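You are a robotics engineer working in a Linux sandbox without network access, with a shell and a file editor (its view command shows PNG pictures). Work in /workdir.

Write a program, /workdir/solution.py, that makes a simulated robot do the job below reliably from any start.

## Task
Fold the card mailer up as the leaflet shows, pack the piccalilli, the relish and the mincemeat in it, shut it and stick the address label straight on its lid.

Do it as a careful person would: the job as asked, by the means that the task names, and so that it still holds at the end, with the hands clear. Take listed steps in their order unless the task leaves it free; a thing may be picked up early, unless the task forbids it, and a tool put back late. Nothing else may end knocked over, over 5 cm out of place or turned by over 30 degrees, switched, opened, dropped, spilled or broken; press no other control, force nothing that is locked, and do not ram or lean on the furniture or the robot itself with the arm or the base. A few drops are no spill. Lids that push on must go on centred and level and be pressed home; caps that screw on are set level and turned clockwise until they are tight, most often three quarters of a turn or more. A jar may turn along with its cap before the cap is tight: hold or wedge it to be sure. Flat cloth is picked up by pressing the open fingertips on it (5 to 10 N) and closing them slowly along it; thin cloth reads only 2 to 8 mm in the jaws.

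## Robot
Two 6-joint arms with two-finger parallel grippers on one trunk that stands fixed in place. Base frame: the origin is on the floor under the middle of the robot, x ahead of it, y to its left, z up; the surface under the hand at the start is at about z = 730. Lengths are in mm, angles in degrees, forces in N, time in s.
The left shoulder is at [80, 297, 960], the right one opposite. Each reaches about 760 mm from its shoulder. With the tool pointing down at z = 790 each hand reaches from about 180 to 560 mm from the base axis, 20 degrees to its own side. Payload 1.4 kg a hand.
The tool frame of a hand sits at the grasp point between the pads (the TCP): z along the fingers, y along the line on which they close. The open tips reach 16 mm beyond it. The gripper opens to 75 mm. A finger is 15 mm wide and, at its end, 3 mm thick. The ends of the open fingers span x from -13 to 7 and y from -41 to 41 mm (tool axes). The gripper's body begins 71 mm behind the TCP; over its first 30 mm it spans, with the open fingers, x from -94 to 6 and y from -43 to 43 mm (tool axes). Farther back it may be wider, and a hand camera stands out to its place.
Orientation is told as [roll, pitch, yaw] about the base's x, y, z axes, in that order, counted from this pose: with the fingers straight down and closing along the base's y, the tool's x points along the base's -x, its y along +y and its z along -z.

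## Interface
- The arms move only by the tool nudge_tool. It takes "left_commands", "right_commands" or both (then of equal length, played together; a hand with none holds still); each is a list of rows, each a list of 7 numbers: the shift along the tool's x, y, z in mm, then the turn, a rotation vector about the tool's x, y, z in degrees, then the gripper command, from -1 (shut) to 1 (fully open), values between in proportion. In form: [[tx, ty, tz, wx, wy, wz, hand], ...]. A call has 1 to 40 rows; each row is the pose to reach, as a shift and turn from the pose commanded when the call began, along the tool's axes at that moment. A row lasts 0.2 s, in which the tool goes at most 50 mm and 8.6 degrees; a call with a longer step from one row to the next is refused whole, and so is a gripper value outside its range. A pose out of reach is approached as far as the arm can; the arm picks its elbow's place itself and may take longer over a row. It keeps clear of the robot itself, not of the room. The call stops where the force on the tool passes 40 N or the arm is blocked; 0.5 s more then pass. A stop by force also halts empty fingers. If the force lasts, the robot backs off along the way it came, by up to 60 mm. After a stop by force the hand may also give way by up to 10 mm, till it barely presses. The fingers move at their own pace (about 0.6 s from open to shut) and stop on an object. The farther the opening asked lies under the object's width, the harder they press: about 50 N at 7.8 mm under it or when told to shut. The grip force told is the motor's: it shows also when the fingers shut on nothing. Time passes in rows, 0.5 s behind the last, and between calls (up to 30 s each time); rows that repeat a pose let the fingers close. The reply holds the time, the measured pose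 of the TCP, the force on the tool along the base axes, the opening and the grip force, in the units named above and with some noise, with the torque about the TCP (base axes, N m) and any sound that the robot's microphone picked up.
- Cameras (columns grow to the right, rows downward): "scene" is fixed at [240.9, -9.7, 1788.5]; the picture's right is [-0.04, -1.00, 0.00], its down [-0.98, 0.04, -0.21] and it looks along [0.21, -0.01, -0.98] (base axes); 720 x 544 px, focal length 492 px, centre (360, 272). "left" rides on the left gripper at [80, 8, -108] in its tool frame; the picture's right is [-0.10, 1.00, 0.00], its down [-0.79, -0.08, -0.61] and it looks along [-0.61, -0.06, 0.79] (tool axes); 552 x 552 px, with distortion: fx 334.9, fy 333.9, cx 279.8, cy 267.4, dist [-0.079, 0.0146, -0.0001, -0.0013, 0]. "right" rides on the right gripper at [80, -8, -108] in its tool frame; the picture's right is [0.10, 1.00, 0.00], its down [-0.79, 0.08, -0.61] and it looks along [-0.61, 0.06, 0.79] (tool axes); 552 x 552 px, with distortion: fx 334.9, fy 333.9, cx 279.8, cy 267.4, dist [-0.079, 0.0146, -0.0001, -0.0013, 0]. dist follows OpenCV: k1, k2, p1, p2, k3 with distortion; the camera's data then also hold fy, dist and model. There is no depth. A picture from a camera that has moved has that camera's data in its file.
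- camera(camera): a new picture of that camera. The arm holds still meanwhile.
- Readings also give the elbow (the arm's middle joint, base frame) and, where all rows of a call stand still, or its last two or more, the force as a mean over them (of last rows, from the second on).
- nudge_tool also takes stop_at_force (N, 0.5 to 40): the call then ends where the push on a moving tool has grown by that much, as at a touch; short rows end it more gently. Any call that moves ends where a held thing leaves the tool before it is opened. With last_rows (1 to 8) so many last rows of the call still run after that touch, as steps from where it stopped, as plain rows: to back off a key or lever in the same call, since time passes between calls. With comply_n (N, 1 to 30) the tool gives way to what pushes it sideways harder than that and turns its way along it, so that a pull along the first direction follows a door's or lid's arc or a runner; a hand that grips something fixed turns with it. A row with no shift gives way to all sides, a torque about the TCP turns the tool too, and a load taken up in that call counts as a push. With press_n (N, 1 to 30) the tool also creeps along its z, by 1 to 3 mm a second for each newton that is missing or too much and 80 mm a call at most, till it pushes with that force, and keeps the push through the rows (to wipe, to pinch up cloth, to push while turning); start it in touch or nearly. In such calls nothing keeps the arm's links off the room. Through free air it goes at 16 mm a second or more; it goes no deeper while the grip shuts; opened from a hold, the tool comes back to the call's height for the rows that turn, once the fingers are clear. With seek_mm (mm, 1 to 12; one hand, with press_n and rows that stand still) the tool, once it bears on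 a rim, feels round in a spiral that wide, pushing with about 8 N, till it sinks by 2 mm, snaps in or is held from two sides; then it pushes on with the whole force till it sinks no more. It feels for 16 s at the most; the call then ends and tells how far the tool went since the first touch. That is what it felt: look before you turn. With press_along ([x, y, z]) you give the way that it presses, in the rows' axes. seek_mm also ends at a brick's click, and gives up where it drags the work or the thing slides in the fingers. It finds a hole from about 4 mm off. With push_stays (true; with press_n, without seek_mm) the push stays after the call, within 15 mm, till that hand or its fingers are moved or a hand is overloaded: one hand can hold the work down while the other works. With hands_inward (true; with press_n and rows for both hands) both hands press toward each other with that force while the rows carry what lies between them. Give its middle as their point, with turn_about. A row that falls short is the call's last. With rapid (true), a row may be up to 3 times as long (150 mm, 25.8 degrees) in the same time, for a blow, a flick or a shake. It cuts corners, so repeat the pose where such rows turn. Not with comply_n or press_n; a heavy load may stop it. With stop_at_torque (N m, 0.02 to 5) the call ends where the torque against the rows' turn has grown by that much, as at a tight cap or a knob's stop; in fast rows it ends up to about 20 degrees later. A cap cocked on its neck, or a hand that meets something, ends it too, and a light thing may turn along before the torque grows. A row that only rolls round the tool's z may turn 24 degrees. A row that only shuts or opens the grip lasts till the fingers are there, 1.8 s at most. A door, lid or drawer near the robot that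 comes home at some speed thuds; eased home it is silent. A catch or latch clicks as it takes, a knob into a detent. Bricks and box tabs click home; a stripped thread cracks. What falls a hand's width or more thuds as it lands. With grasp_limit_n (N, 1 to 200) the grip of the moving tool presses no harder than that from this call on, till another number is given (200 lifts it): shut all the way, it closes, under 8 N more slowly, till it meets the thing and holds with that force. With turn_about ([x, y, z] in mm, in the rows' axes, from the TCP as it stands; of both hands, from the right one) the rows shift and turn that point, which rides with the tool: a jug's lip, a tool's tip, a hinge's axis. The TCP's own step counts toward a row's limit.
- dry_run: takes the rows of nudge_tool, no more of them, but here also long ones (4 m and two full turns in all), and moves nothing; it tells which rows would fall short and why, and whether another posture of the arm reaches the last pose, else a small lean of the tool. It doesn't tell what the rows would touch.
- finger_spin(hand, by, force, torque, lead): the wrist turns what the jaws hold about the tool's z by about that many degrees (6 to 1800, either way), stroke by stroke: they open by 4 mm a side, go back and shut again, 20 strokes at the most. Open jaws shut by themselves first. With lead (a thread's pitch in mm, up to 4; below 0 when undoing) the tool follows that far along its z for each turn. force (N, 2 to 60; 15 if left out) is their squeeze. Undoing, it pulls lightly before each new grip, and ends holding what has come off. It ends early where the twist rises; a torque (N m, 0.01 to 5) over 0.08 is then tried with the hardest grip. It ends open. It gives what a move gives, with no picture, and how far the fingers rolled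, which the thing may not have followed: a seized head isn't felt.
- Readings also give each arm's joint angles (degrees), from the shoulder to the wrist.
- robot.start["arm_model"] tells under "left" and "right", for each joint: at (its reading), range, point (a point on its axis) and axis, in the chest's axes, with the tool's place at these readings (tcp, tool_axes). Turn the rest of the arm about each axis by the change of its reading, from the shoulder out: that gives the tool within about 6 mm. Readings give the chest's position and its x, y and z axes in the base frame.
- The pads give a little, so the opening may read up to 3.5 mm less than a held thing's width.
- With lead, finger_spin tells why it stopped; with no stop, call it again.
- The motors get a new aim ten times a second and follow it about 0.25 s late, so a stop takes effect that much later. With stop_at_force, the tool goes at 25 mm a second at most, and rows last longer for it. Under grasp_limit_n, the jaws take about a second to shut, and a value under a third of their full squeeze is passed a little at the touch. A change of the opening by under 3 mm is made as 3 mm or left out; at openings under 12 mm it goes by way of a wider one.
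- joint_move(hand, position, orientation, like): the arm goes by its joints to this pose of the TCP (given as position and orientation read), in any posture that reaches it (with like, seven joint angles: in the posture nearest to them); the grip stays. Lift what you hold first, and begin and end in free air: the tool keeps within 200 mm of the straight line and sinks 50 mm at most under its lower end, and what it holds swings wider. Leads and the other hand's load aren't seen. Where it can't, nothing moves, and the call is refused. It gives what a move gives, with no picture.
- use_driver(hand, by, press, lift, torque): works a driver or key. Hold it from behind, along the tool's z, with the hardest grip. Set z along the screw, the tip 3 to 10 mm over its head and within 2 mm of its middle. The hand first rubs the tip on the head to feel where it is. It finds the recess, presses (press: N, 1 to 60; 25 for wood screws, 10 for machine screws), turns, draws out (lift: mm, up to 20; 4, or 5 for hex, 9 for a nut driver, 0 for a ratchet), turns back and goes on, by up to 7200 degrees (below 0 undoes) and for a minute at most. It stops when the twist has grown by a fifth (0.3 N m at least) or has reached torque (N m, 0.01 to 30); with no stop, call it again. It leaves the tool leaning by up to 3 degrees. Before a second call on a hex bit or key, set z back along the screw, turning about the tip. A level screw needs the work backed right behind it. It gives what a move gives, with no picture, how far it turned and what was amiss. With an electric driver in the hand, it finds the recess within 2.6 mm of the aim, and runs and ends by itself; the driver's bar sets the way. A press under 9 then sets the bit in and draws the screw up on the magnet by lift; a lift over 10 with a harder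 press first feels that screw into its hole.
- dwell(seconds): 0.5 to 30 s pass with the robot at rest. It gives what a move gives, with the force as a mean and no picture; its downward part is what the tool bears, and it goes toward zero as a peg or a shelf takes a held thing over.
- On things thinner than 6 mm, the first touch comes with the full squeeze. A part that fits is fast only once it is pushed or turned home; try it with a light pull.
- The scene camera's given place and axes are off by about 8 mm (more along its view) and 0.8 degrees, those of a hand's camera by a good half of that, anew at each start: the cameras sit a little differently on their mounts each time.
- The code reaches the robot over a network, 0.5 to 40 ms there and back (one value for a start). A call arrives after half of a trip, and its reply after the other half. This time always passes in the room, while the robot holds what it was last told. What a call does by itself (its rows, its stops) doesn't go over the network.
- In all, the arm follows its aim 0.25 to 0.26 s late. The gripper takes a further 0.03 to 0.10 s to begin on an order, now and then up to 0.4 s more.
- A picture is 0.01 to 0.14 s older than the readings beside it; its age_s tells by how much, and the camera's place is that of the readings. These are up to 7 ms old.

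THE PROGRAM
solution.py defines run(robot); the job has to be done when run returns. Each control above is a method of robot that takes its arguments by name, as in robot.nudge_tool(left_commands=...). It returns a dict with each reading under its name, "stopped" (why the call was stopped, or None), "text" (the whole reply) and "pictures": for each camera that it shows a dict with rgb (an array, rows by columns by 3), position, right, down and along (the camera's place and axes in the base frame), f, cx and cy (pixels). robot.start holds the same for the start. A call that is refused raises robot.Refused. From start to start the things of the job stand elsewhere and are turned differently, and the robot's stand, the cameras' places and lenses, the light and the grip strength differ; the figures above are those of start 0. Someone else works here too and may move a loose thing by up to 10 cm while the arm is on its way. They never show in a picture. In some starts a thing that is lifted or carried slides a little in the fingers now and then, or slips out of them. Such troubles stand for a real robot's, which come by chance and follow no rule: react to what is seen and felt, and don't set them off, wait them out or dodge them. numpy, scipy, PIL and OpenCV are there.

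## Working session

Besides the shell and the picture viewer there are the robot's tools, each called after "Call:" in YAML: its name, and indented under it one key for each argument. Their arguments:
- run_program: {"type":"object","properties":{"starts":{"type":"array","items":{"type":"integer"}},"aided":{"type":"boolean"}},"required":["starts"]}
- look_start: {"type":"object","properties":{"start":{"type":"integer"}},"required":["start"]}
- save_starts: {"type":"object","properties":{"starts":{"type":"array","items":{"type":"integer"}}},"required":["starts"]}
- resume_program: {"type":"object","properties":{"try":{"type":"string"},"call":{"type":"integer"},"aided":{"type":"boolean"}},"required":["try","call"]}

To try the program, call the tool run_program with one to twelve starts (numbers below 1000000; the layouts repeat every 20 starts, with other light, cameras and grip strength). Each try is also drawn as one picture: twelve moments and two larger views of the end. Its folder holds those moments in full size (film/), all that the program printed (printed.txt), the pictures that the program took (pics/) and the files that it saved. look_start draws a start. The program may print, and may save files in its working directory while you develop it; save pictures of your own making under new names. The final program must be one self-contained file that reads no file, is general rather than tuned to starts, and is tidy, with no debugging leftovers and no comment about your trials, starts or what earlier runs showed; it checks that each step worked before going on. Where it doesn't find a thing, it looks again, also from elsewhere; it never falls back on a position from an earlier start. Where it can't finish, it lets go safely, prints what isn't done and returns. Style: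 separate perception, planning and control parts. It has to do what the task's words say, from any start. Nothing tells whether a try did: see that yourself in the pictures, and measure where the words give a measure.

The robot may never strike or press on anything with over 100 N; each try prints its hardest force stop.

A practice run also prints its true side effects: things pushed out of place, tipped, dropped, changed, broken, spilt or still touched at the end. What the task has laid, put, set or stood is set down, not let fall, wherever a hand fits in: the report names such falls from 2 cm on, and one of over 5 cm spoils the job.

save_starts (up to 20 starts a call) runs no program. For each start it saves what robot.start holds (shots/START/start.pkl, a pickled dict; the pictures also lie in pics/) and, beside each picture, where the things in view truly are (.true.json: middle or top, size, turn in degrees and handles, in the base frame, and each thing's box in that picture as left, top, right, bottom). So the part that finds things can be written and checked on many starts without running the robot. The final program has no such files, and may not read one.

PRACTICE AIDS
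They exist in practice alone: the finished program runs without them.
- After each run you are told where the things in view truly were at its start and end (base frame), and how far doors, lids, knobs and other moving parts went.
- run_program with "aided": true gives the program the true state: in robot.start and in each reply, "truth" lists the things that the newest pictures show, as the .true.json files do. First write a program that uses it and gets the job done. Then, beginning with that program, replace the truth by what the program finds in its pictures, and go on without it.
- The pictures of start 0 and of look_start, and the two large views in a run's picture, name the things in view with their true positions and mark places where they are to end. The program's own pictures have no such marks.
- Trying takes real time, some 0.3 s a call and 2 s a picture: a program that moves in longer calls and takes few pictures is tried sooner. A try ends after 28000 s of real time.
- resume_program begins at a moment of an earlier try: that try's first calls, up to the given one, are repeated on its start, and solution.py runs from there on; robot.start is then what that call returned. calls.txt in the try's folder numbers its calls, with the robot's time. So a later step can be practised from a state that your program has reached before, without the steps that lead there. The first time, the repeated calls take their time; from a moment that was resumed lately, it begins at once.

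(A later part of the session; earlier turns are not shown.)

```bash
cd /workdir && cat src/d_plan.py
```

```text
# ======================================================================
# Planning
# ======================================================================

PLATFORM = Block(np.eye(4), (-200, 162), (-425, 425), (796, 856))
WRIST = vec(-44, 0, -150)
FINGER_SECTIONS = np.array([(16, -8, 7, 3.2), (4, -11, 7, 4), (-8, -16, 7, 6.5), (-20, -22, 7, 10), (-32, -32, 6, 14),
                            (-44, -48, 5, 19), (-56, -72, 4, 25), (-70, -86, 2, 28)], float)


BODY = np.array([[(-94, -43, -101), (6, 43, -71)], [(-74, -30, -196), (-14, 30, -101)],
                 [(64, -22, -126), (94, 22, -96)], [(0, -9, -122), (70, 9, -108)]], np.float32)


def hand_blocks(tool, width):
    blocks = [Block(tool, (-94, 6), (-43, 43), (-101, -71)), Block(tool, (-74, -14), (-30, 30), (-196, -101)),
              Block(tool, (64, 94), (-22, 22), (-126, -96)), Block(tool, (0, 70), (-9, 9), (-122, -108))]
    for side in (-1, 1):
        for (z0, *_), (z1, x0, x1, thick) in zip(FINGER_SECTIONS[[0, 2, 4]], FINGER_SECTIONS[[1, 3, 6]]):
            blocks.append(Block(tool, (x0, x1), (side * width / 2, side * (width / 2 + thick)), (z0, z1 - 12)))
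    return blocks


def finger_points(width):
    return np.array([(x, side * (width / 2 + y), z) for z, x0, x1, thick in FINGER_SECTIONS
                     for x in (x0, x1) for y in (0, thick) for side in (-1, 1)])


BODY_POINTS = np.vstack([block.edges(24) for block in hand_blocks(np.eye(4), 0)[:4]])


@lru_cache(None)
def hand_points(width):
    return np.vstack([finger_points(width), BODY_POINTS])


def platform_gap(tool, width=75.0):
    """How far the hand stays from the platform that carries the arms."""
    points = apply(tool, hand_points(width))
    gaps = PLATFORM.distance(points)
    return np.where(gaps > 0, gaps, points[:, 0] - PLATFORM.frame[0, 3] - PLATFORM.half[0]).min()


def box_distance(points, low, high):
    total = 0
    for p, a, b in zip(points, low, high):
        total = total + np.square(np.maximum(np.maximum(a - p, p - b), 0))
    return np.sqrt(total)


def room_wanted(z):
    """The clearance that a part of the hand should keep: none at the fingertips."""
    return np.clip(0.14 * (6 - z), 0, 12)


def hand_gaps(tools, width, cloud):
    """For each tool pose, by how much the fingers, and the hand's body, clear these points."""
    turns, places = tools[:, :3, :3].astype(np.float32), tools[:, :3, 3].astype(np.float32)
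    near = cloud[np.linalg.norm(cloud - places.mean(0), axis=1) < 235 + np.ptp(places, axis=0).max()]
    if not len(near):
        return np.full((2, len(tools)), 99.0)
    x, y, z = np.moveaxis((near.astype(np.float32) - places[:, None]) @ turns, -1, 0)
    y = np.abs(y)
    depth, low_x, _, thick = FINGER_SECTIONS[::-1].T
    outside = np.stack([np.maximum(np.interp(z, depth, low_x) - x, x - 7) * 0.9,
                        np.maximum(width / 2 - y, y - width / 2 - np.interp(z, depth, thick)),
                        np.maximum(z - 16, -71 - z)])
    gap = np.linalg.norm(np.maximum(outside, 0), axis=0) + np.minimum(outside.max(0), 0)
    return (gap - room_wanted(z)).min(1), np.min([box_distance((x, y, z), *ends).min(1) for ends in BODY], 0)


def ball_gaps(balls, points, radii=0.0):
    """For each set of an arm's balls, by how much it clears these points or balls."""
    squares = (np.sum(balls ** 2, -1)[..., None] + np.sum(points ** 2, -1)[..., None, :]
               - 2 * balls @ np.swapaxes(points, -1, -2))
    apart = np.sqrt(np.abs(squares))
    return (apart - Kinematics.RADII[:, None] - radii).min((1, 2))


def spread(tools, width):
    return hand_points(width) @ tools[:, :3, :3].transpose(0, 2, 1) + tools[:, None, :3, 3]


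def arms_margin(arm, tools, width, other):
    """For each tool pose, by how much the arm clears the other arm."""
    balls, points, found = arm.kin.forearm(tools), spread(tools, width), []
    for theirs, hand in zip(other.arm.kin.forearm(other.tools), spread(other.tools, other.width)):
        tips, body = hand_gaps(tools, width, hand)
        found += [tips - 6, body - 15, ball_gaps(balls, hand) - 21, ball_gaps(theirs[None], points) - 21,
                  ball_gaps(balls, theirs, Kinematics.RADII) - 22]
    return np.min(found, 0)


class Room:
    """What a hand has to keep clear of: the mailer in one or more shapes, and points on other things."""

    def __init__(self, mailers, things, without=()):
        cloud = np.vstack([mailer.cloud(without) for mailer in mailers] + [things])
        self.cloud = cloud[np.unique(np.round(cloud / 6), axis=0, return_index=True)[1]]
        self.sheets = list({(name, frame.round(1).tobytes()): (PANELS[name], inverse(frame))
                            for mailer in mailers for name, frame in mailer.frames.items() if name not in without}.values())

    def pierced(self, tools, width):
        """For each tool pose, whether a finger's shank goes through the card."""
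        lines = np.array([[(x0, side * (width / 2 + 2), 6), (x1, side * (width / 2 + 6), -70)]
                          for side in (-1, 1) for x0, x1 in ((4, 2), (-7, -50))])
        found = np.zeros((len(tools), len(lines)), bool)
        for panel, back in self.sheets:
            local = back @ tools
            a, b = np.einsum("nij,lkj->knli", local[:, :3, :3], lines) + local[:, None, :3, 3] + Z * THICK / 2
            through = a[..., 2] * b[..., 2] < 0
            a, b = a[through], b[through]
            found[through] |= panel.covers(a + (b - a) * a[:, 2:] / (a - b)[:, 2:])
        return found.any(1)


def margins(arm, tools, width, room, other=None):
    """For each tool pose, by how much the fingers, and the rest of the arm, clear all things."""
    depths, points, balls = hand_points(width)[:, 2], spread(tools, width), arm.kin.forearm(tools)
    above = points[..., 2] - BOARD_Z - room_wanted(depths)
    fingers, body = hand_gaps(tools, width, room.cloud)
    fingers = np.minimum(fingers, above[:, depths > -60].min(1)) - 8 * room.pierced(tools, width)
    rest = [body - 12, above[:, depths <= -60].min(1), PLATFORM.distance(points).min(1) - 8,
            (PLATFORM.distance(balls) - Kinematics.RADII).min(1) - 14, ball_gaps(balls, room.cloud[::5]) - 16]
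    if other is not None:
        rest.append(arms_margin(arm, tools, width, other))
    return np.array([fingers, np.min(rest, 0)])


def nearness(margin):
    return np.where(margin < -8, np.inf, 0.1 * np.maximum(10 - margin, 0) ** 2)


def strain(arm, tools, width, room, push=0 * Z, care=0.0):
    """What speaks against each tool pose: nearness to things and to the joints' limits."""
    slack = arm.kin.slack(arm.cal.solve(tools))
    cost = np.where(slack < 4, np.inf, 0.05 * np.maximum(20 - slack, 0) ** 2)
    able = np.flatnonzero(np.isfinite(cost))
    for part in np.array_split(able, len(able) // 100 + 1) if len(able) else ():
        fingers, rest = margins(arm, tools[part], width, room)
        rest = np.minimum(rest, PLATFORM.distance(spread(arm.straining(tools[part], push)[1], width)).min(1) - 12)
        cost[part] += 1.5 * np.maximum(care - fingers, 0) ** 2 + nearness(rest)
    return cost


def drawn_back(tool, by):
    return tool @ pose(None, -by * Z)


def postures(spins, leans, headings):
    """All these ways of holding the hand."""
    return np.array([tool_axes(spin, lean, toward) for spin in spins for lean in leans
                     for toward in (headings if lean else headings[:1])])


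def lean_of(turns):
    return np.degrees(np.arccos(np.clip(-turns[..., 2, 2], -1, 1)))


def fingertip(width, finger, depth=0.0):
    """The middle of one finger (1 or -1), or of both together (0), so far back from its end, in the tool's frame."""
    return vec(0, finger * (width / 2 + 1.6), 16 - depth)


Stance = namedtuple("Stance", "arm tools width")
Touch = namedtuple("Touch", "point into mailer push width finger depth liking", defaults=(0 * Z, 0.0, 0, 0.0, None))


def tip_first(finger, into, beyond=0 * Z, most=0.0):
    """A liking for postures in which a finger meets a face with its end: its shank leans away from the face, or out
    beyond its edge."""
    def cost(turns):
        dx, dy, dz = (into @ turns).T
        back = np.maximum(finger * dy, 0) if finger else np.abs(dy)
        bulge = 0.39 * np.maximum(-dx, 0) + 0.23 * back - dz + 0.3 * np.minimum(turns[:, :, 2] @ beyond, 0)
        return np.where(bulge <= most, 50 * np.maximum(bulge + 0.15 - most, 0) ** 2, np.inf)
    return cost


def touching(turns, touch):
    """The tool poses, with these axes, in which the finger bears on a point, pushing along a direction."""
    into = np.asarray(touch.into, float)
    reach = np.abs(into @ turns) @ vec(7.5, 1.6 if touch.finger else 3.2 + touch.width / 2, 0)
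    tools = np.tile(np.eye(4), (len(turns), 1, 1))
    tools[:, :3, :3] = turns
    tools[:, :3, 3] = touch.point - reach[:, None] * into - turns @ fingertip(touch.width, touch.finger, touch.depth)
    return tools


class Stroke:
    """The ways in which a hand can go through a row of touches, turning by so much at most from one to the next."""

    def __init__(self, arm, touches, turns, things, upright=0.002, turning=35):
        self.arm, self.touches, self.turning = arm, touches, turning
        self.options = []
        for touch in touches:
            cost = upright * lean_of(turns) ** 2 + (touch.liking(turns) if touch.liking else 0)
            tools, cost = touching(turns, touch)[np.isfinite(cost)], cost[np.isfinite(cost)]
            room = Room([touch.mailer], things)
            cost = cost + strain(arm, tools, touch.width, room, touch.push)
            if touch is touches[0]:
                cost = cost + 0.3 * strain(arm, drawn_back(tools, 40), touch.width, room)
            best = np.argsort(cost)[:min(160, np.isfinite(cost).sum())]
            if not len(best):
                raise Trouble(f"the {arm.hand} hand has no room at {np.round(touch.point)}")
            self.options.append((tools[best], cost[best]))

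    def best(self, other=None):
        """The best tool pose for each touch, beside the other arm, and their cost."""
        total, came_from, before = None, [], None
        for touch, (tools, cost) in zip(self.touches, self.options):
            if other is not None:
                cost = cost + nearness(np.minimum(*(arms_margin(self.arm, poses, touch.width, other)
                                                    for poses in self.arm.straining(tools, touch.push))))
            if before is not None:
                trace = np.einsum("aij,bij->ab", before[:, :3, :3], tools[:, :3, :3])
                between = np.degrees(np.arccos(np.clip((trace - 1) / 2, -1, 1)))
                ways = total[:, None] + np.where(between <= self.turning, 0.004 * between ** 2, np.inf)
                came_from.append(ways.argmin(0))
                cost = cost + ways.min(0)
            total, before = cost, tools
        chosen = [int(total.argmin())]
        for step in came_from[::-1]:
            chosen.append(step[chosen[-1]])
        return [tools[i] for (tools, _), i in zip(self.options, chosen[::-1])], total.min() / math.sqrt(len(chosen))


Holds = namedtuple("Holds", "tools prices force width")


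def pressing(mailer, name, xs, ys, force):
    """Ways of holding a panel down with the fingertips, at a price that grows away from the mailer's middle."""
    spots = [(x, y) for x in xs for y in ys]
    tools = np.concatenate([touching(HOLDING, Touch(mailer.point(name, x, y, 0), -Z, None)) for x, y in spots])
    prices = np.repeat([0.003 * (x * x + (abs(y) - min(np.abs(ys))) ** 2) for x, y in spots], len(HOLDING))
    return Holds(tools, prices + 0.012 * lean_of(tools[:, :3, :3]) ** 2, force, 0.0)


def by_walls(mailer, side, walls, force):
    """Ways of gripping upright walls from above: the front wall toward a side, or that side's wall."""
    s = SIDES[side]
    spots = {"front": [(X, -51.5, s * y) for y in (24, 36, 48, 60)], "side": [(Y, x, s * 87.3) for x in (-28, -16, -4)]}
    tools = np.concatenate([touching(gripping(mailer.direction("base", normal), -Z, range(-48, 49, 8)),
                                     Touch(mailer.point("base", x, y, 19), 0 * Z, None))
                            for wall in walls for normal, x, y in spots[wall]])
    return Holds(tools, 0.004 * lean_of(tools[:, :3, :3]) ** 2, force, 16.0 if "side" in walls else 8.0)


def holding_poses(arm, holds, room, count=14):
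    """Good and unlike poses among the holds, with their costs."""
    tools = holds.tools
    cost = holds.prices + strain(arm, shifted(tools, 3 * Z), holds.width, room, -holds.force * Z)
    wrists, found = tools[:, :3, :3] @ WRIST + tools[:, :3, 3], []
    while len(found) < count and cost.min() < 150:
        best = (cost - 0.03 * len(found) * arm.side * wrists[:, 1]).argmin()
        found.append((tools[best], cost[best]))
        cost[(np.linalg.norm(wrists - wrists[best], axis=1) < 30) & (tools[:, :3, 0] @ tools[best, :3, 0] > 0.6)] = np.inf
    return found


def plan_route(arm, goal, width, room, other, load=0.0):
    """Poses that lead through free air to the goal: the shortest way through a web of poses around its two ends."""
    start, pace = arm.wanted, vec(2, 2, 1.5, 1, 1, 0.7)
    ends = np.array([start, goal])

    def gaps(path):
        fingers, rest = margins(arm, path, width, room, other)
        if load:
            places = path[:, :3, 3]
            nearest = np.minimum(np.linalg.norm(places[:, None] - room.cloud, axis=2).min(1), places[:, 2] - BOARD_Z + 8)
            fingers = np.minimum(fingers, nearest - load)
        return np.array([fingers, rest])

    at_ends = gaps(ends)
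    rng = np.random.default_rng(0)
    web = [start, goal, park_pose(arm)]
    web += [shifted(end @ pose(None, -back * Z), up * Z) for end in ends for back in (0, 25, 60) for up in (1, 30, 80)]
    for _ in range(260):
        aside = vec(rng.uniform(-110, 40), arm.side * rng.uniform(-30, 170), rng.uniform(0, 220)) * rng.uniform(0.1, 1)
        between = blend(start, goal, np.clip(rng.uniform(-0.6, 1.6), 0, 1))
        web.append(shifted(between @ twist(np.r_[0, 0, -rng.uniform(0, 50), rng.normal(0, 8, 3)]), aside))
    angles = arm.cal.solve(np.array(web))
    angles = np.vstack([angles[:2], angles[2:][arm.kin.slack(angles[2:]) > 3]])

    def sampled(a, b, step):
        return arm.cal.tool(np.linspace(a, b, int(np.abs((b - a) * pace).max() / step) + 2)[1:])

    def clear(path, wanted):
        far = np.linalg.norm(path[:, None, :3, 3] - ends[:, :3, 3], axis=2)
        least = np.minimum((at_ends[:, None] - 2 + 0.01 * wanted[0] * far).min(2), wanted[:, None])
        return np.all(gaps(path) >= least, 0)

    for wanted in (vec(14, 6), vec(6, 0), vec(2, -5)):
        nodes = angles[clear(arm.cal.tool(angles), wanted)]
        lengths = np.linalg.norm((nodes[:, None] - nodes) * pace, axis=2) + 3
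        checked = np.zeros(lengths.shape, bool)
        for tried in range(260):
            totals, before = dijkstra(lengths ** (1 + tried / 150), indices=1, return_predecessors=True)
< truncated lines 301-406 >
...       and apply(tool, hand_points(75))[:, 2].min() > BOARD_Z + 65):
            poses.append(tool)
    angles = np.array([arm.cal.solve(t) for t in poses]) / (15, 20, 25, 30, 25, 50)
    chosen = [int(np.linalg.norm(angles - np.median(angles, 0), axis=1).argmin())]
    while len(chosen) < min(14, len(poses)):
        chosen.append(int(np.linalg.norm(angles[:, None] - angles[chosen], axis=2).min(1).argmax()))
    order = [chosen.pop(0)]
    while chosen:
        order.append(chosen.pop(int(np.linalg.norm(angles[chosen] - angles[order[-1]], axis=1).argmin())))
    return [poses[i] for i in order]


ANY_WAY = postures(range(-180, 180, 20), (0, 12, 22, 32, 45, 58), range(0, 360, 20))
HOLDING = postures(range(-180, 180, 30), (0, 10, 20, 30, 40), range(0, 360, 30))


CREASE_MOMENT = {"front wall": 260.0, "back wall": 260.0, "lid": 230.0, "tuck flap": 210.0, "ear": 25.0, "wing": 125.0,
                 "outer wall": 150.0, "wall top": 140.0}


def face_touch(mailer, name, flat, force=0.0, gap=0.0, **finger):
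    """A touch on a panel's outer face, or so far short of it."""
    point, into = mailer.on_face(name, *flat)
    return Touch(point - gap * into, into, mailer, force * into, **finger)


def gripping(normal, along, leans, tilts=(0,)):
    """Ways of holding the hand that close along a face's normal: leant within the face, and tilted out of it."""
    return np.array([turn(np.cross(normal, along), tilt) @ np.c_[np.cross(y, z), y, z]
                     for z in (turn(normal, lean) @ along for lean in leans) for y in (normal, -normal) for tilt in tilts])


def pad_toward(finger, direction, within):
    """A liking for postures in which this finger's pad faces a direction."""
    def cost(turns):
        off = np.degrees(np.arccos(np.clip(-finger * turns[:, :, 1] @ direction, -1, 1)))
        return np.where(off <= within, 0.002 * off ** 2, np.inf)
    return cost


def front_wall_stroke(mailer, y, finger, top):
    """An open finger's pad takes the raised edge of the front wall and carries it over."""
    rest, ahead = mailer.angles["front wall"], mailer.direction("base", X)
    hand = dict(width=70.0, finger=finger, liking=pad_toward(finger, ahead, 30))
    touches = []
    for angle in [rest, rest, *np.linspace(rest, 75, 6)[1:], *np.linspace(75, top, 6)[1:]]:
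        bent = mailer.bent({"front wall": angle})
        moment = CREASE_MOMENT["front wall"] * min((angle - rest) / 18, 1)
        if angle > 85:
            touches.append(face_touch(bent, "front wall", (-88, y), moment / 52.5, **hand))
            continue
        edge, normal = bent.on_face("front wall", -104, y)
        push = normal * moment / 52.5
        lacking = max(np.interp(angle, (rest, 30, 60), (3.5, 8, 3)) - push @ ahead, 0)
        push = push + bent.direction("front wall", X) * lacking / np.cos(np.radians(angle))
        depth = min(edge[2] - BOARD_Z - 1.5, np.interp(angle, (40, 75), (9, 15)))
        touches.append(Touch(edge, ahead, bent, push, depth=depth, **hand))
    return [touches[0]._replace(point=touches[0].point - 13 * ahead, push=-2.5 * Z)] + touches[1:]


def tipped(mailer, angle):
    """The mailer tipped up about the foot of its front wall."""
    return mailer.moved(mailer.place @ about(vec(-51.5, 0, -THICK), -Y, angle))


def lid_touch(mailer, finger, depth, force=2.0, short=(0, 0)):
    """An open finger's pad under the right edge of the lid, where the tuck flap begins."""
    point, normal = mailer.on_face("tuck flap", 214, -74.7 - short[0])
    facing, across = pad_toward(finger, normal, 50), mailer.direction("base", Y)
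    return Touch(point - short[1] * normal, normal, mailer, force * normal, 60.0, finger, depth,
                 lambda turns: np.where(turns[:, :, 2] @ across > 0.58, facing(turns), np.inf))


def back_wall_stroke(mailer, finger, angles):
    return [lid_touch(mailer.bent({"back wall": angle, "lid": min(angle / 2.5, 9)}), finger, min(10 + angle / 3, 28))
            for angle in angles]


def lid_push(mailer, spot, top):
    """The shut fingers push the raised lid from behind, near its crease, and so fold the back wall."""
    rest, touches = mailer.angles["back wall"], []
    for angle in [rest, *np.linspace(rest, top, int((top - rest) / 14) + 2)[1:]]:
        bent = mailer.bent({"back wall": angle})
        liking = tip_first(0, bent.direction("lid", Z), most=0.3)
        force = 3 * (angle - rest) / (spot[0] - 51.5)
        touches.append(face_touch(bent, "lid", spot, force, 0 if touches else 12, liking=liking))
    return touches


def lid_back(mailer, angle):
    """The shut fingers lean the upright lid back, out of the hands' way."""
    rest, touches = mailer.angles["lid"], []
    for now in np.linspace(rest + 8, angle, 6):
        bent = mailer.bent({"lid": now})
        into = bent.direction("lid", -Z)
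        touches.append(Touch(bent.point("lid", 182, -45, 0), into, mailer.bent({"lid": min(now, rest)}),
                             (now < rest) * 1.8 * into, liking=tip_first(0, into)))
    return touches


def bearing_low(touch, name, foot, most):
    """The touch with a liking for postures that bear far from the panel's crease and near the crease at its parent's
    foot, so that the parent does not give way instead."""
    panel, depths = PANELS[name], np.arange(16, -36, -3)
    _, low_x, _, thick = (np.interp(-depths, -FINGER_SECTIONS[:, 0], column) for column in FINGER_SECTIONS.T)
    edges = np.vstack([np.c_[x + 0 * depths, touch.finger * (touch.width / 2 + y * thick), depths]
                       for x in (low_x, 7) for y in (0, 1)])

    def cost(turns):
        tools = inverse(touch.mailer.frames[name]) @ touching(turns, touch)
        points = edges @ tools[:, :3, :3].transpose(0, 2, 1) + tools[:, None, :3, 3]
        depth = np.where(panel.covers(points.reshape(-1, 3)).reshape(len(turns), -1), points[..., 2] + THICK, -99)
        levers = (np.abs(points[..., 0]) - foot) / np.maximum((points - panel.hinge) @ panel.outward - 4, 1)
        ratio = np.average(levers, 1, np.exp(depth - depth.max(1, keepdims=True)))
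        return np.where((ratio < most) & (depth.max(1) < 9), 12 * (ratio / most) ** 4 + 0.1 * depth.max(1) ** 2, np.inf)
    return touch._replace(liking=cost)


def ear_stroke(mailer, side, end, top):
    """An open finger goes behind an ear and swings it in."""
    name, s, e = f"{side} {end} ear", SIDES[side], 1 if end == "back" else -1
    rest, touches = mailer.angles[name], []
    for angle in np.linspace(rest, top, int((top - rest) / 26) + 2):
        bent = mailer.bent({name: angle, end + " wall": np.interp(angle, (50, 150), (78, 62))})
        spot = (e * np.interp(angle, (0, 90), (69, 66)), s * 117)
        touch = face_touch(bent, name, spot, CREASE_MOMENT["ear"] / 30 * (angle - rest) / 110, width=44.0, finger=-s * e)
        touches.append(bearing_low(touch, name, 51.5, 1.15))
    first = touches[0]
    overhang = (first.mailer.point(name, e * 98, s * 112, 0) - mailer.point(name, e * 98, s * 112, 0)) @ first.into
    back = unit(first.into * (1, 1, 0)) * (9 + max(overhang, 0))
    return [first._replace(point=first.point - back, mailer=mailer)] + touches


def open_ears(mailer, side):
    return [end for end in ("front", "back") if mailer.angles[f"{side} {end} ear"] < 60]


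def rolled(mailer, side, outer, roll):
    return mailer.bent(side_angles(side, outer, roll))


def roll_of(mailer, side):
    return mailer.angles[side + " wall top"] + mailer.angles[side + " inner wall"]


def heeled(mailer, side, angle):
    """The mailer with one side raised, resting on the end of the other side's flap or on that side's wall."""
    s = SIDES[side]
    far = 92 if mailer.angles[other_side(side) + " outer wall"] > 45 else 202
    return mailer.moved(mailer.place @ about(vec(0, -s * far, -THICK), s * X, angle))


def side_touches(mailer, side, x, steps):
    """Touches of the outer finger at a side flap. A step gives the fingertip's place (out, up), the hand's lean and
    opening, its force (inward, downward), and the angles that the flap then has."""
    s = SIDES[side]
    inward = mailer.direction("base", -s * Y)

    def leaning(angle):
        def cost(turns):
            off = np.degrees(np.arcsin(-s * turns[:, 2, 1])) - angle
            return np.where((s * turns[:, :, 1] @ inward < 0) & (np.abs(off) < 3), 0.1 * off ** 2, np.inf)
        return cost

    return [Touch(mailer.point("base", x, s * out, up), 0 * Z, rolled(mailer, side, outer, roll), push * inward - press * Z, width,
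                  s, 0.0, leaning(lean)) for out, up, lean, width, push, press, outer, roll in steps]


ROLL_FLAT_SIDE = ((184, 6, 52, 0, 0, 0, 30, 0), (128, 10, 52, 0, 0, 0, 40, 30), (136, 17, 52, 28, 0, 0, 60, 30),
                  (142, 30, 52, 54, 0, 0, 78, 20), (138, 38, 52, 72, 0, 0, 88, 20), (118, 33, 52, 72, 1.2, 0.9, 90, 40),
                  (103, 23, 52, 71, 1.1, 1.6, 90, 62), (97, 14, 40, 62, 0, 2, 90, 92), (96, 10, 27, 53, 0, 2.5, 90, 116))
ROLL_BENT_SIDE = ((146, 34, 52, 75, 0, 0, 52, 107), (128, 36, 52, 75, 0, 0, 52, 107), (110, 35, 52, 75, 2, 0, 70, 107),
                  (95, 34, 48, 75, 4, 0, 90, 107), (95, 32, 34, 60, 4, 0, 90, 107), (95, 28, 24, 46, 3, 1, 90, 110),
                  (95, 17, 20, 44, 1, 2, 90, 122))
CLOSE_SIDE = ((95, 7, 15, 40, 0, 3, 90, 140), (95, 5, 3, 26, 0, 3, 90, 160), (94, 6, 0, 10.2, 0, 3, 90, 180))


def wall_top_touch(mailer, side):
    """The fingertips, a little apart, press the rolled wall down so that its tab clicks into the floor."""
    across = mailer.direction("base", Y)
    return Touch(mailer.point("base", -14, SIDES[side] * 85.5, 55), -Z, rolled(mailer, side, 90, 180), -12 * Z, 5.0,
                 liking=lambda turns: np.where(np.abs(turns[:, :, 2] @ across) < 0.1, 0.0, np.inf))


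JAR_SLOTS = dict(zip(JARS, ((17, 0), (-3, -46), (-3, 46))))
JAR_LEANS = np.arange(-30, 76, 5)


def jar_grasps(arm, jar, width, room):
    """For each lean of the hand against the jar, the best grasp of a jar with this pose, and its cost."""
    headings = range(0, 360, 10)
    tools = np.array([drawn_back(jar @ pose(turn(Z, h) @ tool_axes(0, lean), JAR_GRIP), 9 * (lean > 50))
                      for lean in JAR_LEANS for h in headings])
    cost = strain(arm, tools, width, room, care=6) + 0.3 * strain(arm, shifted(tools, 35 * Z), width, room)
    cost = (cost + 0.002 * lean_of(tools[:, :3, :3]) ** 2).reshape(len(JAR_LEANS), -1)
    return tools.reshape(*cost.shape, 4, 4)[range(len(cost)), cost.argmin(1)], cost.min(1)


def well_packed(name, jar):
    """Whether a jar with this pose in the mailer stands near its slot, and leaves room for the wings and the tuck flap."""
    x, y, z = jar[:3, 3]
    return jar[2, 2] > 0.9 and z < 12 and -12 < x < 35 and abs(y) < 56 and abs(y - JAR_SLOTS[name][1]) < 12


TWIST_SPOTS = {"left lid wing": [((166, 106), range(-165, -104, 10))], "right lid wing": [((166, -106), range(105, 166, 10))],
               "tuck flap": [((229, y), range(120, 241, 10)) for y in (-35, 0, 35)]}


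class Twist:
    """The ways in which a hand can grip a flap and turn it through these shapes of the mailer."""

    def __init__(self, arm, name, mailer, shapes, things):
        self.arm, self.touches = arm, [Touch(None, None, shape, width=3.0) for shape in shapes]
        grasps = np.array([pose(np.c_[np.cross(up, heading(way)), up, heading(way)], vec(*spot, -THICK / 2) - 16 * heading(way))
                           for spot, ways in TWIST_SPOTS[name] for way in ways for up in (Z, -Z)])
        self.paths = np.array([shape.frames[name] @ grasps for shape in shapes])
        self.cost = strain(arm, drawn_back(self.paths[0], 45), 48.0, Room([mailer], things))
        for shape, tools in zip(shapes, self.paths):
            self.cost += strain(arm, tools, 3.0, Room([shape], things, (name,)))

    def best(self, other):
        cost = self.cost + sum(nearness(arms_margin(self.arm, tools, 12.0, other)) for tools in self.paths)
        return list(self.paths[:, cost.argmin()]), cost.min()


def wing_plough(mailer, side):
    """With one finger behind the lid, the other pushes the half-raised wing in until it lies between them."""
    s, normal = SIDES[side], mailer.direction("lid", Z)
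    inward = mailer.direction("lid", -s * Y)
    steps = ((118, 0, 58), (92, 2, 66), (76, 3, 102), (58, 2, 136), (40, 1, 148))
    touches = [Touch(mailer.point("lid", 162, s * y, 7), 0 * Z, mailer.bent({side + " lid wing": angle}), force * inward, 36.0)
               for y, force, angle in steps]
    return touches, gripping(normal, inward, -s * np.arange(0, 51, 5))


def by_rim(mailer, side, force):
    """Ways of pressing on the outer edge of a side wall's top, clear of the lid."""
    turns = gripping(mailer.direction("base", X), -Z, range(-20, 21, 10), range(-40, 41, 10))
    tools = np.concatenate([touching(turns, Touch(mailer.point("base", x, SIDES[side] * 91.5, 53), 0 * Z, None))
                            for x in (-25, 0, 20)])
    return Holds(tools, 0.004 * lean_of(tools[:, :3, :3]) ** 2 + 100 * tools[:, 2, 0] ** 2, force, 0.0)


CURLING = ((0, 66, 10, 232), (22, 84, 22, 236), (35, 97, 30, 240), (45, 105, 36, 242), (54, 108, 36, 240), (65, 107, 36, 237))
SHUTTING = ((72, 103, 28, 170), (78, 99, 17, 170), (84, 95, 4, 170), (90, 90, -14, 176))


def shutting_stroke(mailer, y, finger):
    """With the tuck flap's crease between the fingers, one finger brings the lid over and curls the flap in behind the
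    front wall; then the hand rolls, and the other finger pushes the lid down. A step gives the angles of the lid and
    the flap, the hand's lean, and where the finger bears."""
    def step(name, finger, lid, tuck, lean, x):
        liking = pad_toward(finger * (-1 if name == "lid" else 1), mailer.direction("base", turn(-Y, lean) @ X), 5)
        return face_touch(mailer.bent({"lid": lid, "tuck flap": tuck}), name, (x, y), 6, width=36.0, finger=finger, liking=liking)

    def bending(touch):
        bent, creases = touch.mailer, ("lid", "tuck flap")
        levers = [np.cross(bent.direction(name, PANELS[name].axis), touch.point - bent.point(name, *PANELS[name].hinge))
                  for name in creases]
        moments = vec(1.8, 2.6) * [bent.angles[name] - mailer.angles[name] for name in creases]
        return touch._replace(push=np.linalg.pinv(levers) @ moments)

    start = mailer.angles["lid"], mailer.angles["tuck flap"], 0, 231
    touches = [bending(step("tuck flap", finger, *values)) for values in (start, *CURLING)]
    touches += [step("lid", -finger, *values) for values in SHUTTING]
    touches.insert(0, touches[0]._replace(point=touches[0].point - 12 * touches[0].into))
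    return touches, gripping(mailer.direction("base", X), -Z, range(-40, 41, 10), range(-40, 41, 4))


LABEL_HEADING = 45
LABEL_GRASP = pose(tool_axes(LABEL_HEADING - 90, 64, LABEL_HEADING), (-19, 0, 0)) @ pose(None, -fingertip(0, 0))
LABEL_IN_HAND = inverse(LABEL_GRASP) @ about(vec(-19, 0, 0), heading(LABEL_HEADING + 90), 27)
LABEL_SPOT = vec(0, -20, 53)
```

```bash
cd /workdir && sed -n 334,597p src/e_job.py
```

```text
    # ------------------------------------------------------------------ folding the tray

    def raise_front_edge(self):
        """Pinches the flat front wall between its edge and the floor, and rolls the hand to lift the edge."""
        rig, arm, place = self.rig, self.right, self.mailer.place
        y = 35 if place[1, 3] < -70 else -35
        dip = 1.5 * ((self.tries["raise the front edge"] - 1) % 4)

        def tool(roll, x, z):
            axes = turn(Y, roll - dip) @ tool_axes(90)
            return place @ pose(axes, vec(x, y, z) - axes @ arm.tip)

        arm.tip = fingertip(75, -1)
        self.make_room(arm, tool(26, -37, 0))
        self.go(arm, tool(-2.5, -33, 25), 75)
        rig.move(arm, tool(-2.5, -33, 7), step=8)
        rig.settle(arm)
        rig.drive(arm, [tool(-2.5, -33, 0), tool(-3, -33, 0)], [0 * Z, -14 * Z], step=3)
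        arm.tip = fingertip(67, -1)
        rig.move(arm, tool(-3, -35, 0), width=67, push=-26 * Z)
        arm.tip = fingertip(65, -1)
        rig.move(arm, tool(-3, -37, 0), width=52, push=-26 * Z, grasp_limit_n=17, rest=5)
        trace(self, arm, "pinched")
        arm.tip = fingertip(arm.width, -1)
        rig.drive(arm, [tool(26, -37, 0)], [-26 * Z], swing=2)
        trace(self, arm, "rolled")
        rig.move(arm, tool(26, -35, 0), width=75, push=-14 * Z, grasp_limit_n=200)
        self.let_go(arm)
        self.observe({"front wall": 10})

    def raise_lid(self):
        """One hand presses the raised front edge down, which tips the lid up; the other goes under the lid."""
        arm, holder, mailer = self.right, self.left, self.mailer
        low, high = (tipped(mailer, angle).bent({"front wall": angle}) for angle in (5, mailer.angles["front wall"]))
        touches = [lid_touch(low, -1, 10, 0, (28, 3)), lid_touch(low, -1, 12, 0, (0, 3))]
        touches += back_wall_stroke(mailer, -1, (15, 30, 48, 66, 88))
        hold, (tools,) = self.plan_hold([self.stroke(arm, touches, turning=30)],
                                        pressing(mailer, "base", (-15, 5, 25), (0, 25, 50), 24))
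        press, _ = holding_poses(holder, pressing(high, "front wall", (-90,), (30,), 8), Room([high], self.things()), 1)[0]
        self.go(arm, shifted(tools[0], 12 * Z), 60)
        self.hold(holder, press, 8)
        self.reach(arm, touches[:2], tools[:2], 8)
        trace(self, arm, "under")
        self.let_go(holder)
        self.mailer = tipped(mailer, 5)
        self.hold(holder, hold, 24)
        self.mailer = mailer
        self.reach(arm, touches[2:], tools[2:])
        trace(self, arm, "raised")
        self.back_off(arm, tools[-2:2:-1] + [drawn_back(tools[3], 50)])
        self.let_go(holder)
        self.observe({"back wall": 45})

    def fold_front_wall(self):
        arm, holder, mailer = self.right, self.left, self.mailer
        touches = front_wall_stroke(mailer, -42, 1, 141)
        turns = gripping(mailer.direction("base", X), -Z, range(-32, 33, 8), (-5, -9))
        hold, (tools,) = self.plan_hold([self.stroke(arm, touches, turns, upright=0.008, turning=10)],
                                        pressing(mailer, "base", (12, 20), (25, 40, 55), 28))
        self.go(arm, shifted(tools[0], 25 * Z), 70)
        self.hold(holder, hold, 28)
        self.reach(arm, touches[:1], tools[:1], 8)
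        self.reach(arm, touches[1:2], tools[1:2], 6)
        self.reach(arm, touches[2:6], tools[2:6], 6)
        self.sweep(arm, touches[6:], tools[6:], 6)
        self.set_crease(arm, 10)
        self.back_off(arm, tools[-2:5:-1] + [shifted(tools[6], 40 * Z)])
        self.let_go(holder)
        self.observe({"front wall": 80})

    def fold_back_wall(self):
        arm, holder, mailer = self.right, self.left, self.mailer
        lifting = back_wall_stroke(mailer, -1, np.linspace(mailer.angles["back wall"] - 14, 125, 7))
        pushing = lid_push(mailer.bent({"back wall": 64}), (120, -62), 147)
        hold, (first, second) = self.plan_hold([self.stroke(arm, touches, turning=30) for touches in (lifting, pushing)],
                                               pressing(mailer, "left outer wall", (-20, 0), (160, 180), 28))
        self.go(arm, drawn_back(first[0], 50), 60)
        self.hold(holder, hold, 28)
        self.reach(arm, lifting[:4], first[:4])
        self.sweep(arm, lifting[4:], first[4:], 12)
        self.set_crease(arm, 4)
        self.back_off(arm, first[-2:1:-1] + [drawn_back(first[2], 55)])
        trace(self, arm, "off")
        self.mailer = pushing[0].mailer
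        self.go(arm, drawn_back(second[0], 40), 0)
        self.reach(arm, pushing[:1], second[:1])
        self.sweep(arm, pushing[1:-1], second[1:-1])
        arm.trim = np.zeros(6)
        self.reach(arm, [pushing[-1]._replace(push=8 * unit(pushing[-1].into - Z))], second[-1:])
        self.set_crease(arm, 30)
        self.back_off(arm, second[-2::-1] + [drawn_back(second[0], 40)])
        self.let_go(holder)
        self.observe({"back wall": 84})

    def fold_ears(self, side):
        arm = self.rig.arms[side]
        holder, mailer = self.rig.other(arm), self.mailer
        ends = open_ears(mailer, side)
        strokes = [ear_stroke(mailer, side, end, 150) for end in ends]
        holds = pressing(mailer, "base", (-20, 0, 20), holder.side * vec(0, 25, 50), 16)
        hold, paths = self.plan_hold([self.stroke(arm, touches) for touches in strokes], holds)
        self.hold(holder, hold, 16)
        for end, touches, tools in zip(ends, strokes, paths):
            self.go(arm, drawn_back(tools[0], 50), 44)
            self.reach(arm, touches[:1], tools[:1])
            self.reach(arm, touches[1:-2], tools[1:-2], 9)
            self.sweep(arm, touches[-2:], tools[-2:])
            self.set_crease(arm, 3)
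            self.back_off(arm, tools[-2:-4:-1] + [drawn_back(tools[-3], 50)])
            trace(self, arm, "off")
            self.mailer = self.mailer.bent({f"{side} {end} ear": 85})
        self.let_go(holder)
        self.observe({f"{side} {end} ear": 85 for end in ends})

    def right_back_wall(self):
        """Pushes the back wall upright, so that its ears lie low enough for the side walls to go over them."""
        arm, holder, touches = self.right, self.left, lid_push(self.mailer, (135, -55), 98)
        hold, (tools,) = self.plan_hold([self.stroke(arm, touches)], pressing(self.mailer, "base", (-22, -8), (20, 45), 12))
        self.hold(holder, hold, 12)
        self.go(arm, drawn_back(tools[0], 40), 0)
        self.reach(arm, touches[:1], tools[:1])
        self.sweep(arm, touches[1:], tools[1:])
        self.set_crease(arm, 10)
        self.back_off(arm, [tools[0], drawn_back(tools[0], 40)], 6)
        self.let_go(holder)
        self.observe({"back wall": 84})

    def side_strokes(self, side, mailer):
        arm = self.rig.arms[side]
        turns = gripping(mailer.direction("base", Y), -Z, range(-40, 41, 5), range(-56, 57, 4))
        steps = (ROLL_BENT_SIDE if roll_of(mailer, side) > 50 else ROLL_FLAT_SIDE) + CLOSE_SIDE
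        return [self.stroke(arm, side_touches(mailer, side, -22, steps), turns, turning=22),
                self.stroke(arm, [wall_top_touch(mailer, side)])]

    def roll_side_wall(self, side, strokes, paths):
        """While the other hand holds the mailer, takes a side flap up, rolls it over the ears and presses it home."""
        arm = self.rig.arms[side]
        rig, holder, mailer, clicks = self.rig, self.rig.other(arm), self.mailer, self.rig.clicks
        (rolling, (top,)), (tools, (press,)) = (stroke.touches for stroke in strokes), paths
        if mailer.angles[side + " outer wall"] < 22:
            self.carry(holder, heeled(mailer, side, 8.5).place)
        self.go(arm, drawn_back(tools[0], 55), rolling[0].width)
        self.reach(arm, rolling[:2], tools[:2])
        self.carry(holder, mailer.place, 4)
        drift = self.drift(holder)
        for touch, tool in zip(rolling[2:-1], tools[2:-1]):
            self.reach(arm, [touch], [shifted(tool, drift)], 8)
            trace(self, arm, " roll")
            if arm.width > touch.width + 8:
                raise Trouble("the flap is caught between the fingers")
            if np.linalg.norm(touch.push[:2]) > 1.5:
                arm.insist()
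            else:
                arm.trim = arm.trim / 2
        arm.tip = fingertip(0, 0)
        self.lock_side_wall(arm, tools[-1], rolling[-1].width, clicks)
        self.release(arm, 30, 65)
        trace(self, arm, "released")
        self.mailer, press = rolled(self.mailer, side, 90, 180), shifted(press, self.drift(holder))
        self.go(arm, shifted(press, 12 * Z), top.width)
        rig.settle(arm)
        self.reach(arm, [top._replace(push=-2 * Z), top], [press] * 2, 6)
        trace(self, arm, "pressed")
        self.let_go(arm)

    def lock_side_wall(self, arm, tool, width, clicks):
        """Squeezes the rolled wall shut and strokes it downward, ever more firmly, till its tab clicks into the floor."""
        rig = self.rig
        for firmness in (0, 0, 8, 12, 16):
            pinch = shifted(tool, self.drift(rig.other(arm)))
            rig.move(arm, pinch, width=0, rest=5, grasp_limit_n=200)
            trace(self, arm, "squeeze")
            rig.grip(arm, width)
            if rig.clicks == clicks and firmness:
                rig.drive(arm, [shifted(pinch, 16 * Z)], [3 * Z], 5)
                rig.grip(arm, 0, rows=6, grasp_limit_n=firmness)
                rig.drive(arm, [shifted(pinch, 6 * Z)], [-2 * firmness * Z], 2, rest=3)
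                trace(self, arm, "firm")
                rig.move(arm, arm.wanted)
                rig.grip(arm, width)
            elif rig.clicks == clicks:
                rig.drive(arm, [shifted(pinch, 20 * Z), pinch] * 2, [3 * Z, -4 * Z] * 2, 5, rest=2)
                trace(self, arm, "rub")
            if rig.clicks > clicks:
                break

    def fold_first_side(self):
        mailer = self.mailer.bent({"front wall": 90})
        there = mailer.moved(work_place(self.board, mailer))
        strokes = self.side_strokes("right", there)
        self.roll_side_wall("right", strokes, self.bring(self.left, there, strokes, ["front"], 6))
        self.put_down(self.left)
        self.observe(side_angles("right", 90, 180))

    def lean_lid_back(self):
        arm, holder, touches = self.right, self.left, lid_back(self.mailer, -60)
        hold, (tools,) = self.plan_hold([self.stroke(arm, touches)], pressing(self.mailer, "base", (-22, -8), (20, 45), 12))
        self.hold(holder, hold, 12)
        self.go(arm, drawn_back(tools[0], 30), 0)
        self.sweep(arm, touches, tools)
        self.set_crease(arm, 2)
        self.back_off(arm, tools[-2:0:-1])
        self.let_go(holder)
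        self.observe({"lid": -28})

    def fold_second_side(self):
        holder, place = self.right, self.mailer.place
        jars = [apply(inverse(place), jar[:3, 3]) for jar in self.jars.values()]
        nearest = min([y for x, y, _ in jars if abs(x + 20) < 130 and y > 0], default=999)
        there = self.mailer.moved(packing_place(self.board, min(place[1, 3] - np.clip(320 - nearest, 0, 120), 0)))
        strokes = self.side_strokes("left", there)
        self.roll_side_wall("left", strokes, self.bring(holder, there, strokes, ["side"], 6))
        self.idle.add(self.left)
        self.go(self.left, watch_pose(self.left, self.mailer.moved(packing_place(self.board))), 75)
        self.carry(holder, packing_place(self.board))
        self.put_down(holder)
        self.observe(side_angles("left", 90, 180))

    # ------------------------------------------------------------------ the jars

    def places(self):
        """Where the blank lies, and will lie while it is folded."""
        shapes = (self.mailer.bent(angles) for angles in ({}, {"back wall": 45}, {"front wall": 90, "back wall": 90}))
        return [self.mailer.place] + [work_place(self.board, shape) for shape in shapes]

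    def jar_moves(self, arm, name, goal):
        """The poses in which to take a jar and to set it down at a goal, and their cost."""
        jar = self.jars.pop(name)
        room = self.room()
        self.jars[name] = jar
        (picks, first), (places, second) = jar_grasps(arm, jar, 64, room), jar_grasps(arm, goal, 56, room)
        best = (first + second).argmin()
        trace_plan(arm, first[best] + second[best], [picks[best], places[best]])
        return picks[best], places[best], first[best] + second[best]

    def take_jar(self, arm, name, pick):
        """Grips a jar and lifts it a little; returns by how much it sits off the grasp point, in the tool's axes."""
        rig, planned = self.rig, self.jars[name]
        arm.tip = 0 * Z
        self.go(arm, drawn_back(pick, 65), 64)
        rig.settle(arm, 2)
        standing, view = planned[2, 2] > 0.7 and planned[2, 3] < CARD_Z + 20, rig.look(arm)
        lost = standing and self.see_jar([view], name, worst=25) == np.inf
        moved = apply(self.jars.get(name, planned), JAR_GRIP) - apply(planned, JAR_GRIP)
        sight = unit(planned[:3, 3] - view.pose[:3, 3])
        off = (moved - sight * (moved @ sight)) * (1, 1, 0)
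        if lost or np.linalg.norm(moved) > 22 or np.linalg.norm(off) > 14:
            raise Trouble(f"the {name} is no longer where it was")
        pick = shifted(pick, off)
        rig.creep(arm, [drawn_back(pick, 40), drawn_back(pick, 18), pick])
        rig.grip(arm, 0, grasp_limit_n=30)
        trace(self, arm, "gripped")
        off = -arm.miss @ pick[:3, :3] * (1, 0, 1)
        self.carried = (arm, pick)
        self.jars.pop(name, None)
        rig.move(arm, shifted(pick, (BOARD_Z + 18 - min(planned[2, 3], BOARD_Z)) * Z), step=8)
        self.check_held(arm, name)
        return off

    def check_held(self, arm, name):
        if arm.width < 30:
            self.carried, self.jars[name] = None, pose(None, (*self.rig.last_stop(arm)[:2], BOARD_Z))
            raise Trouble(f"the {name} is not in the hand")
```

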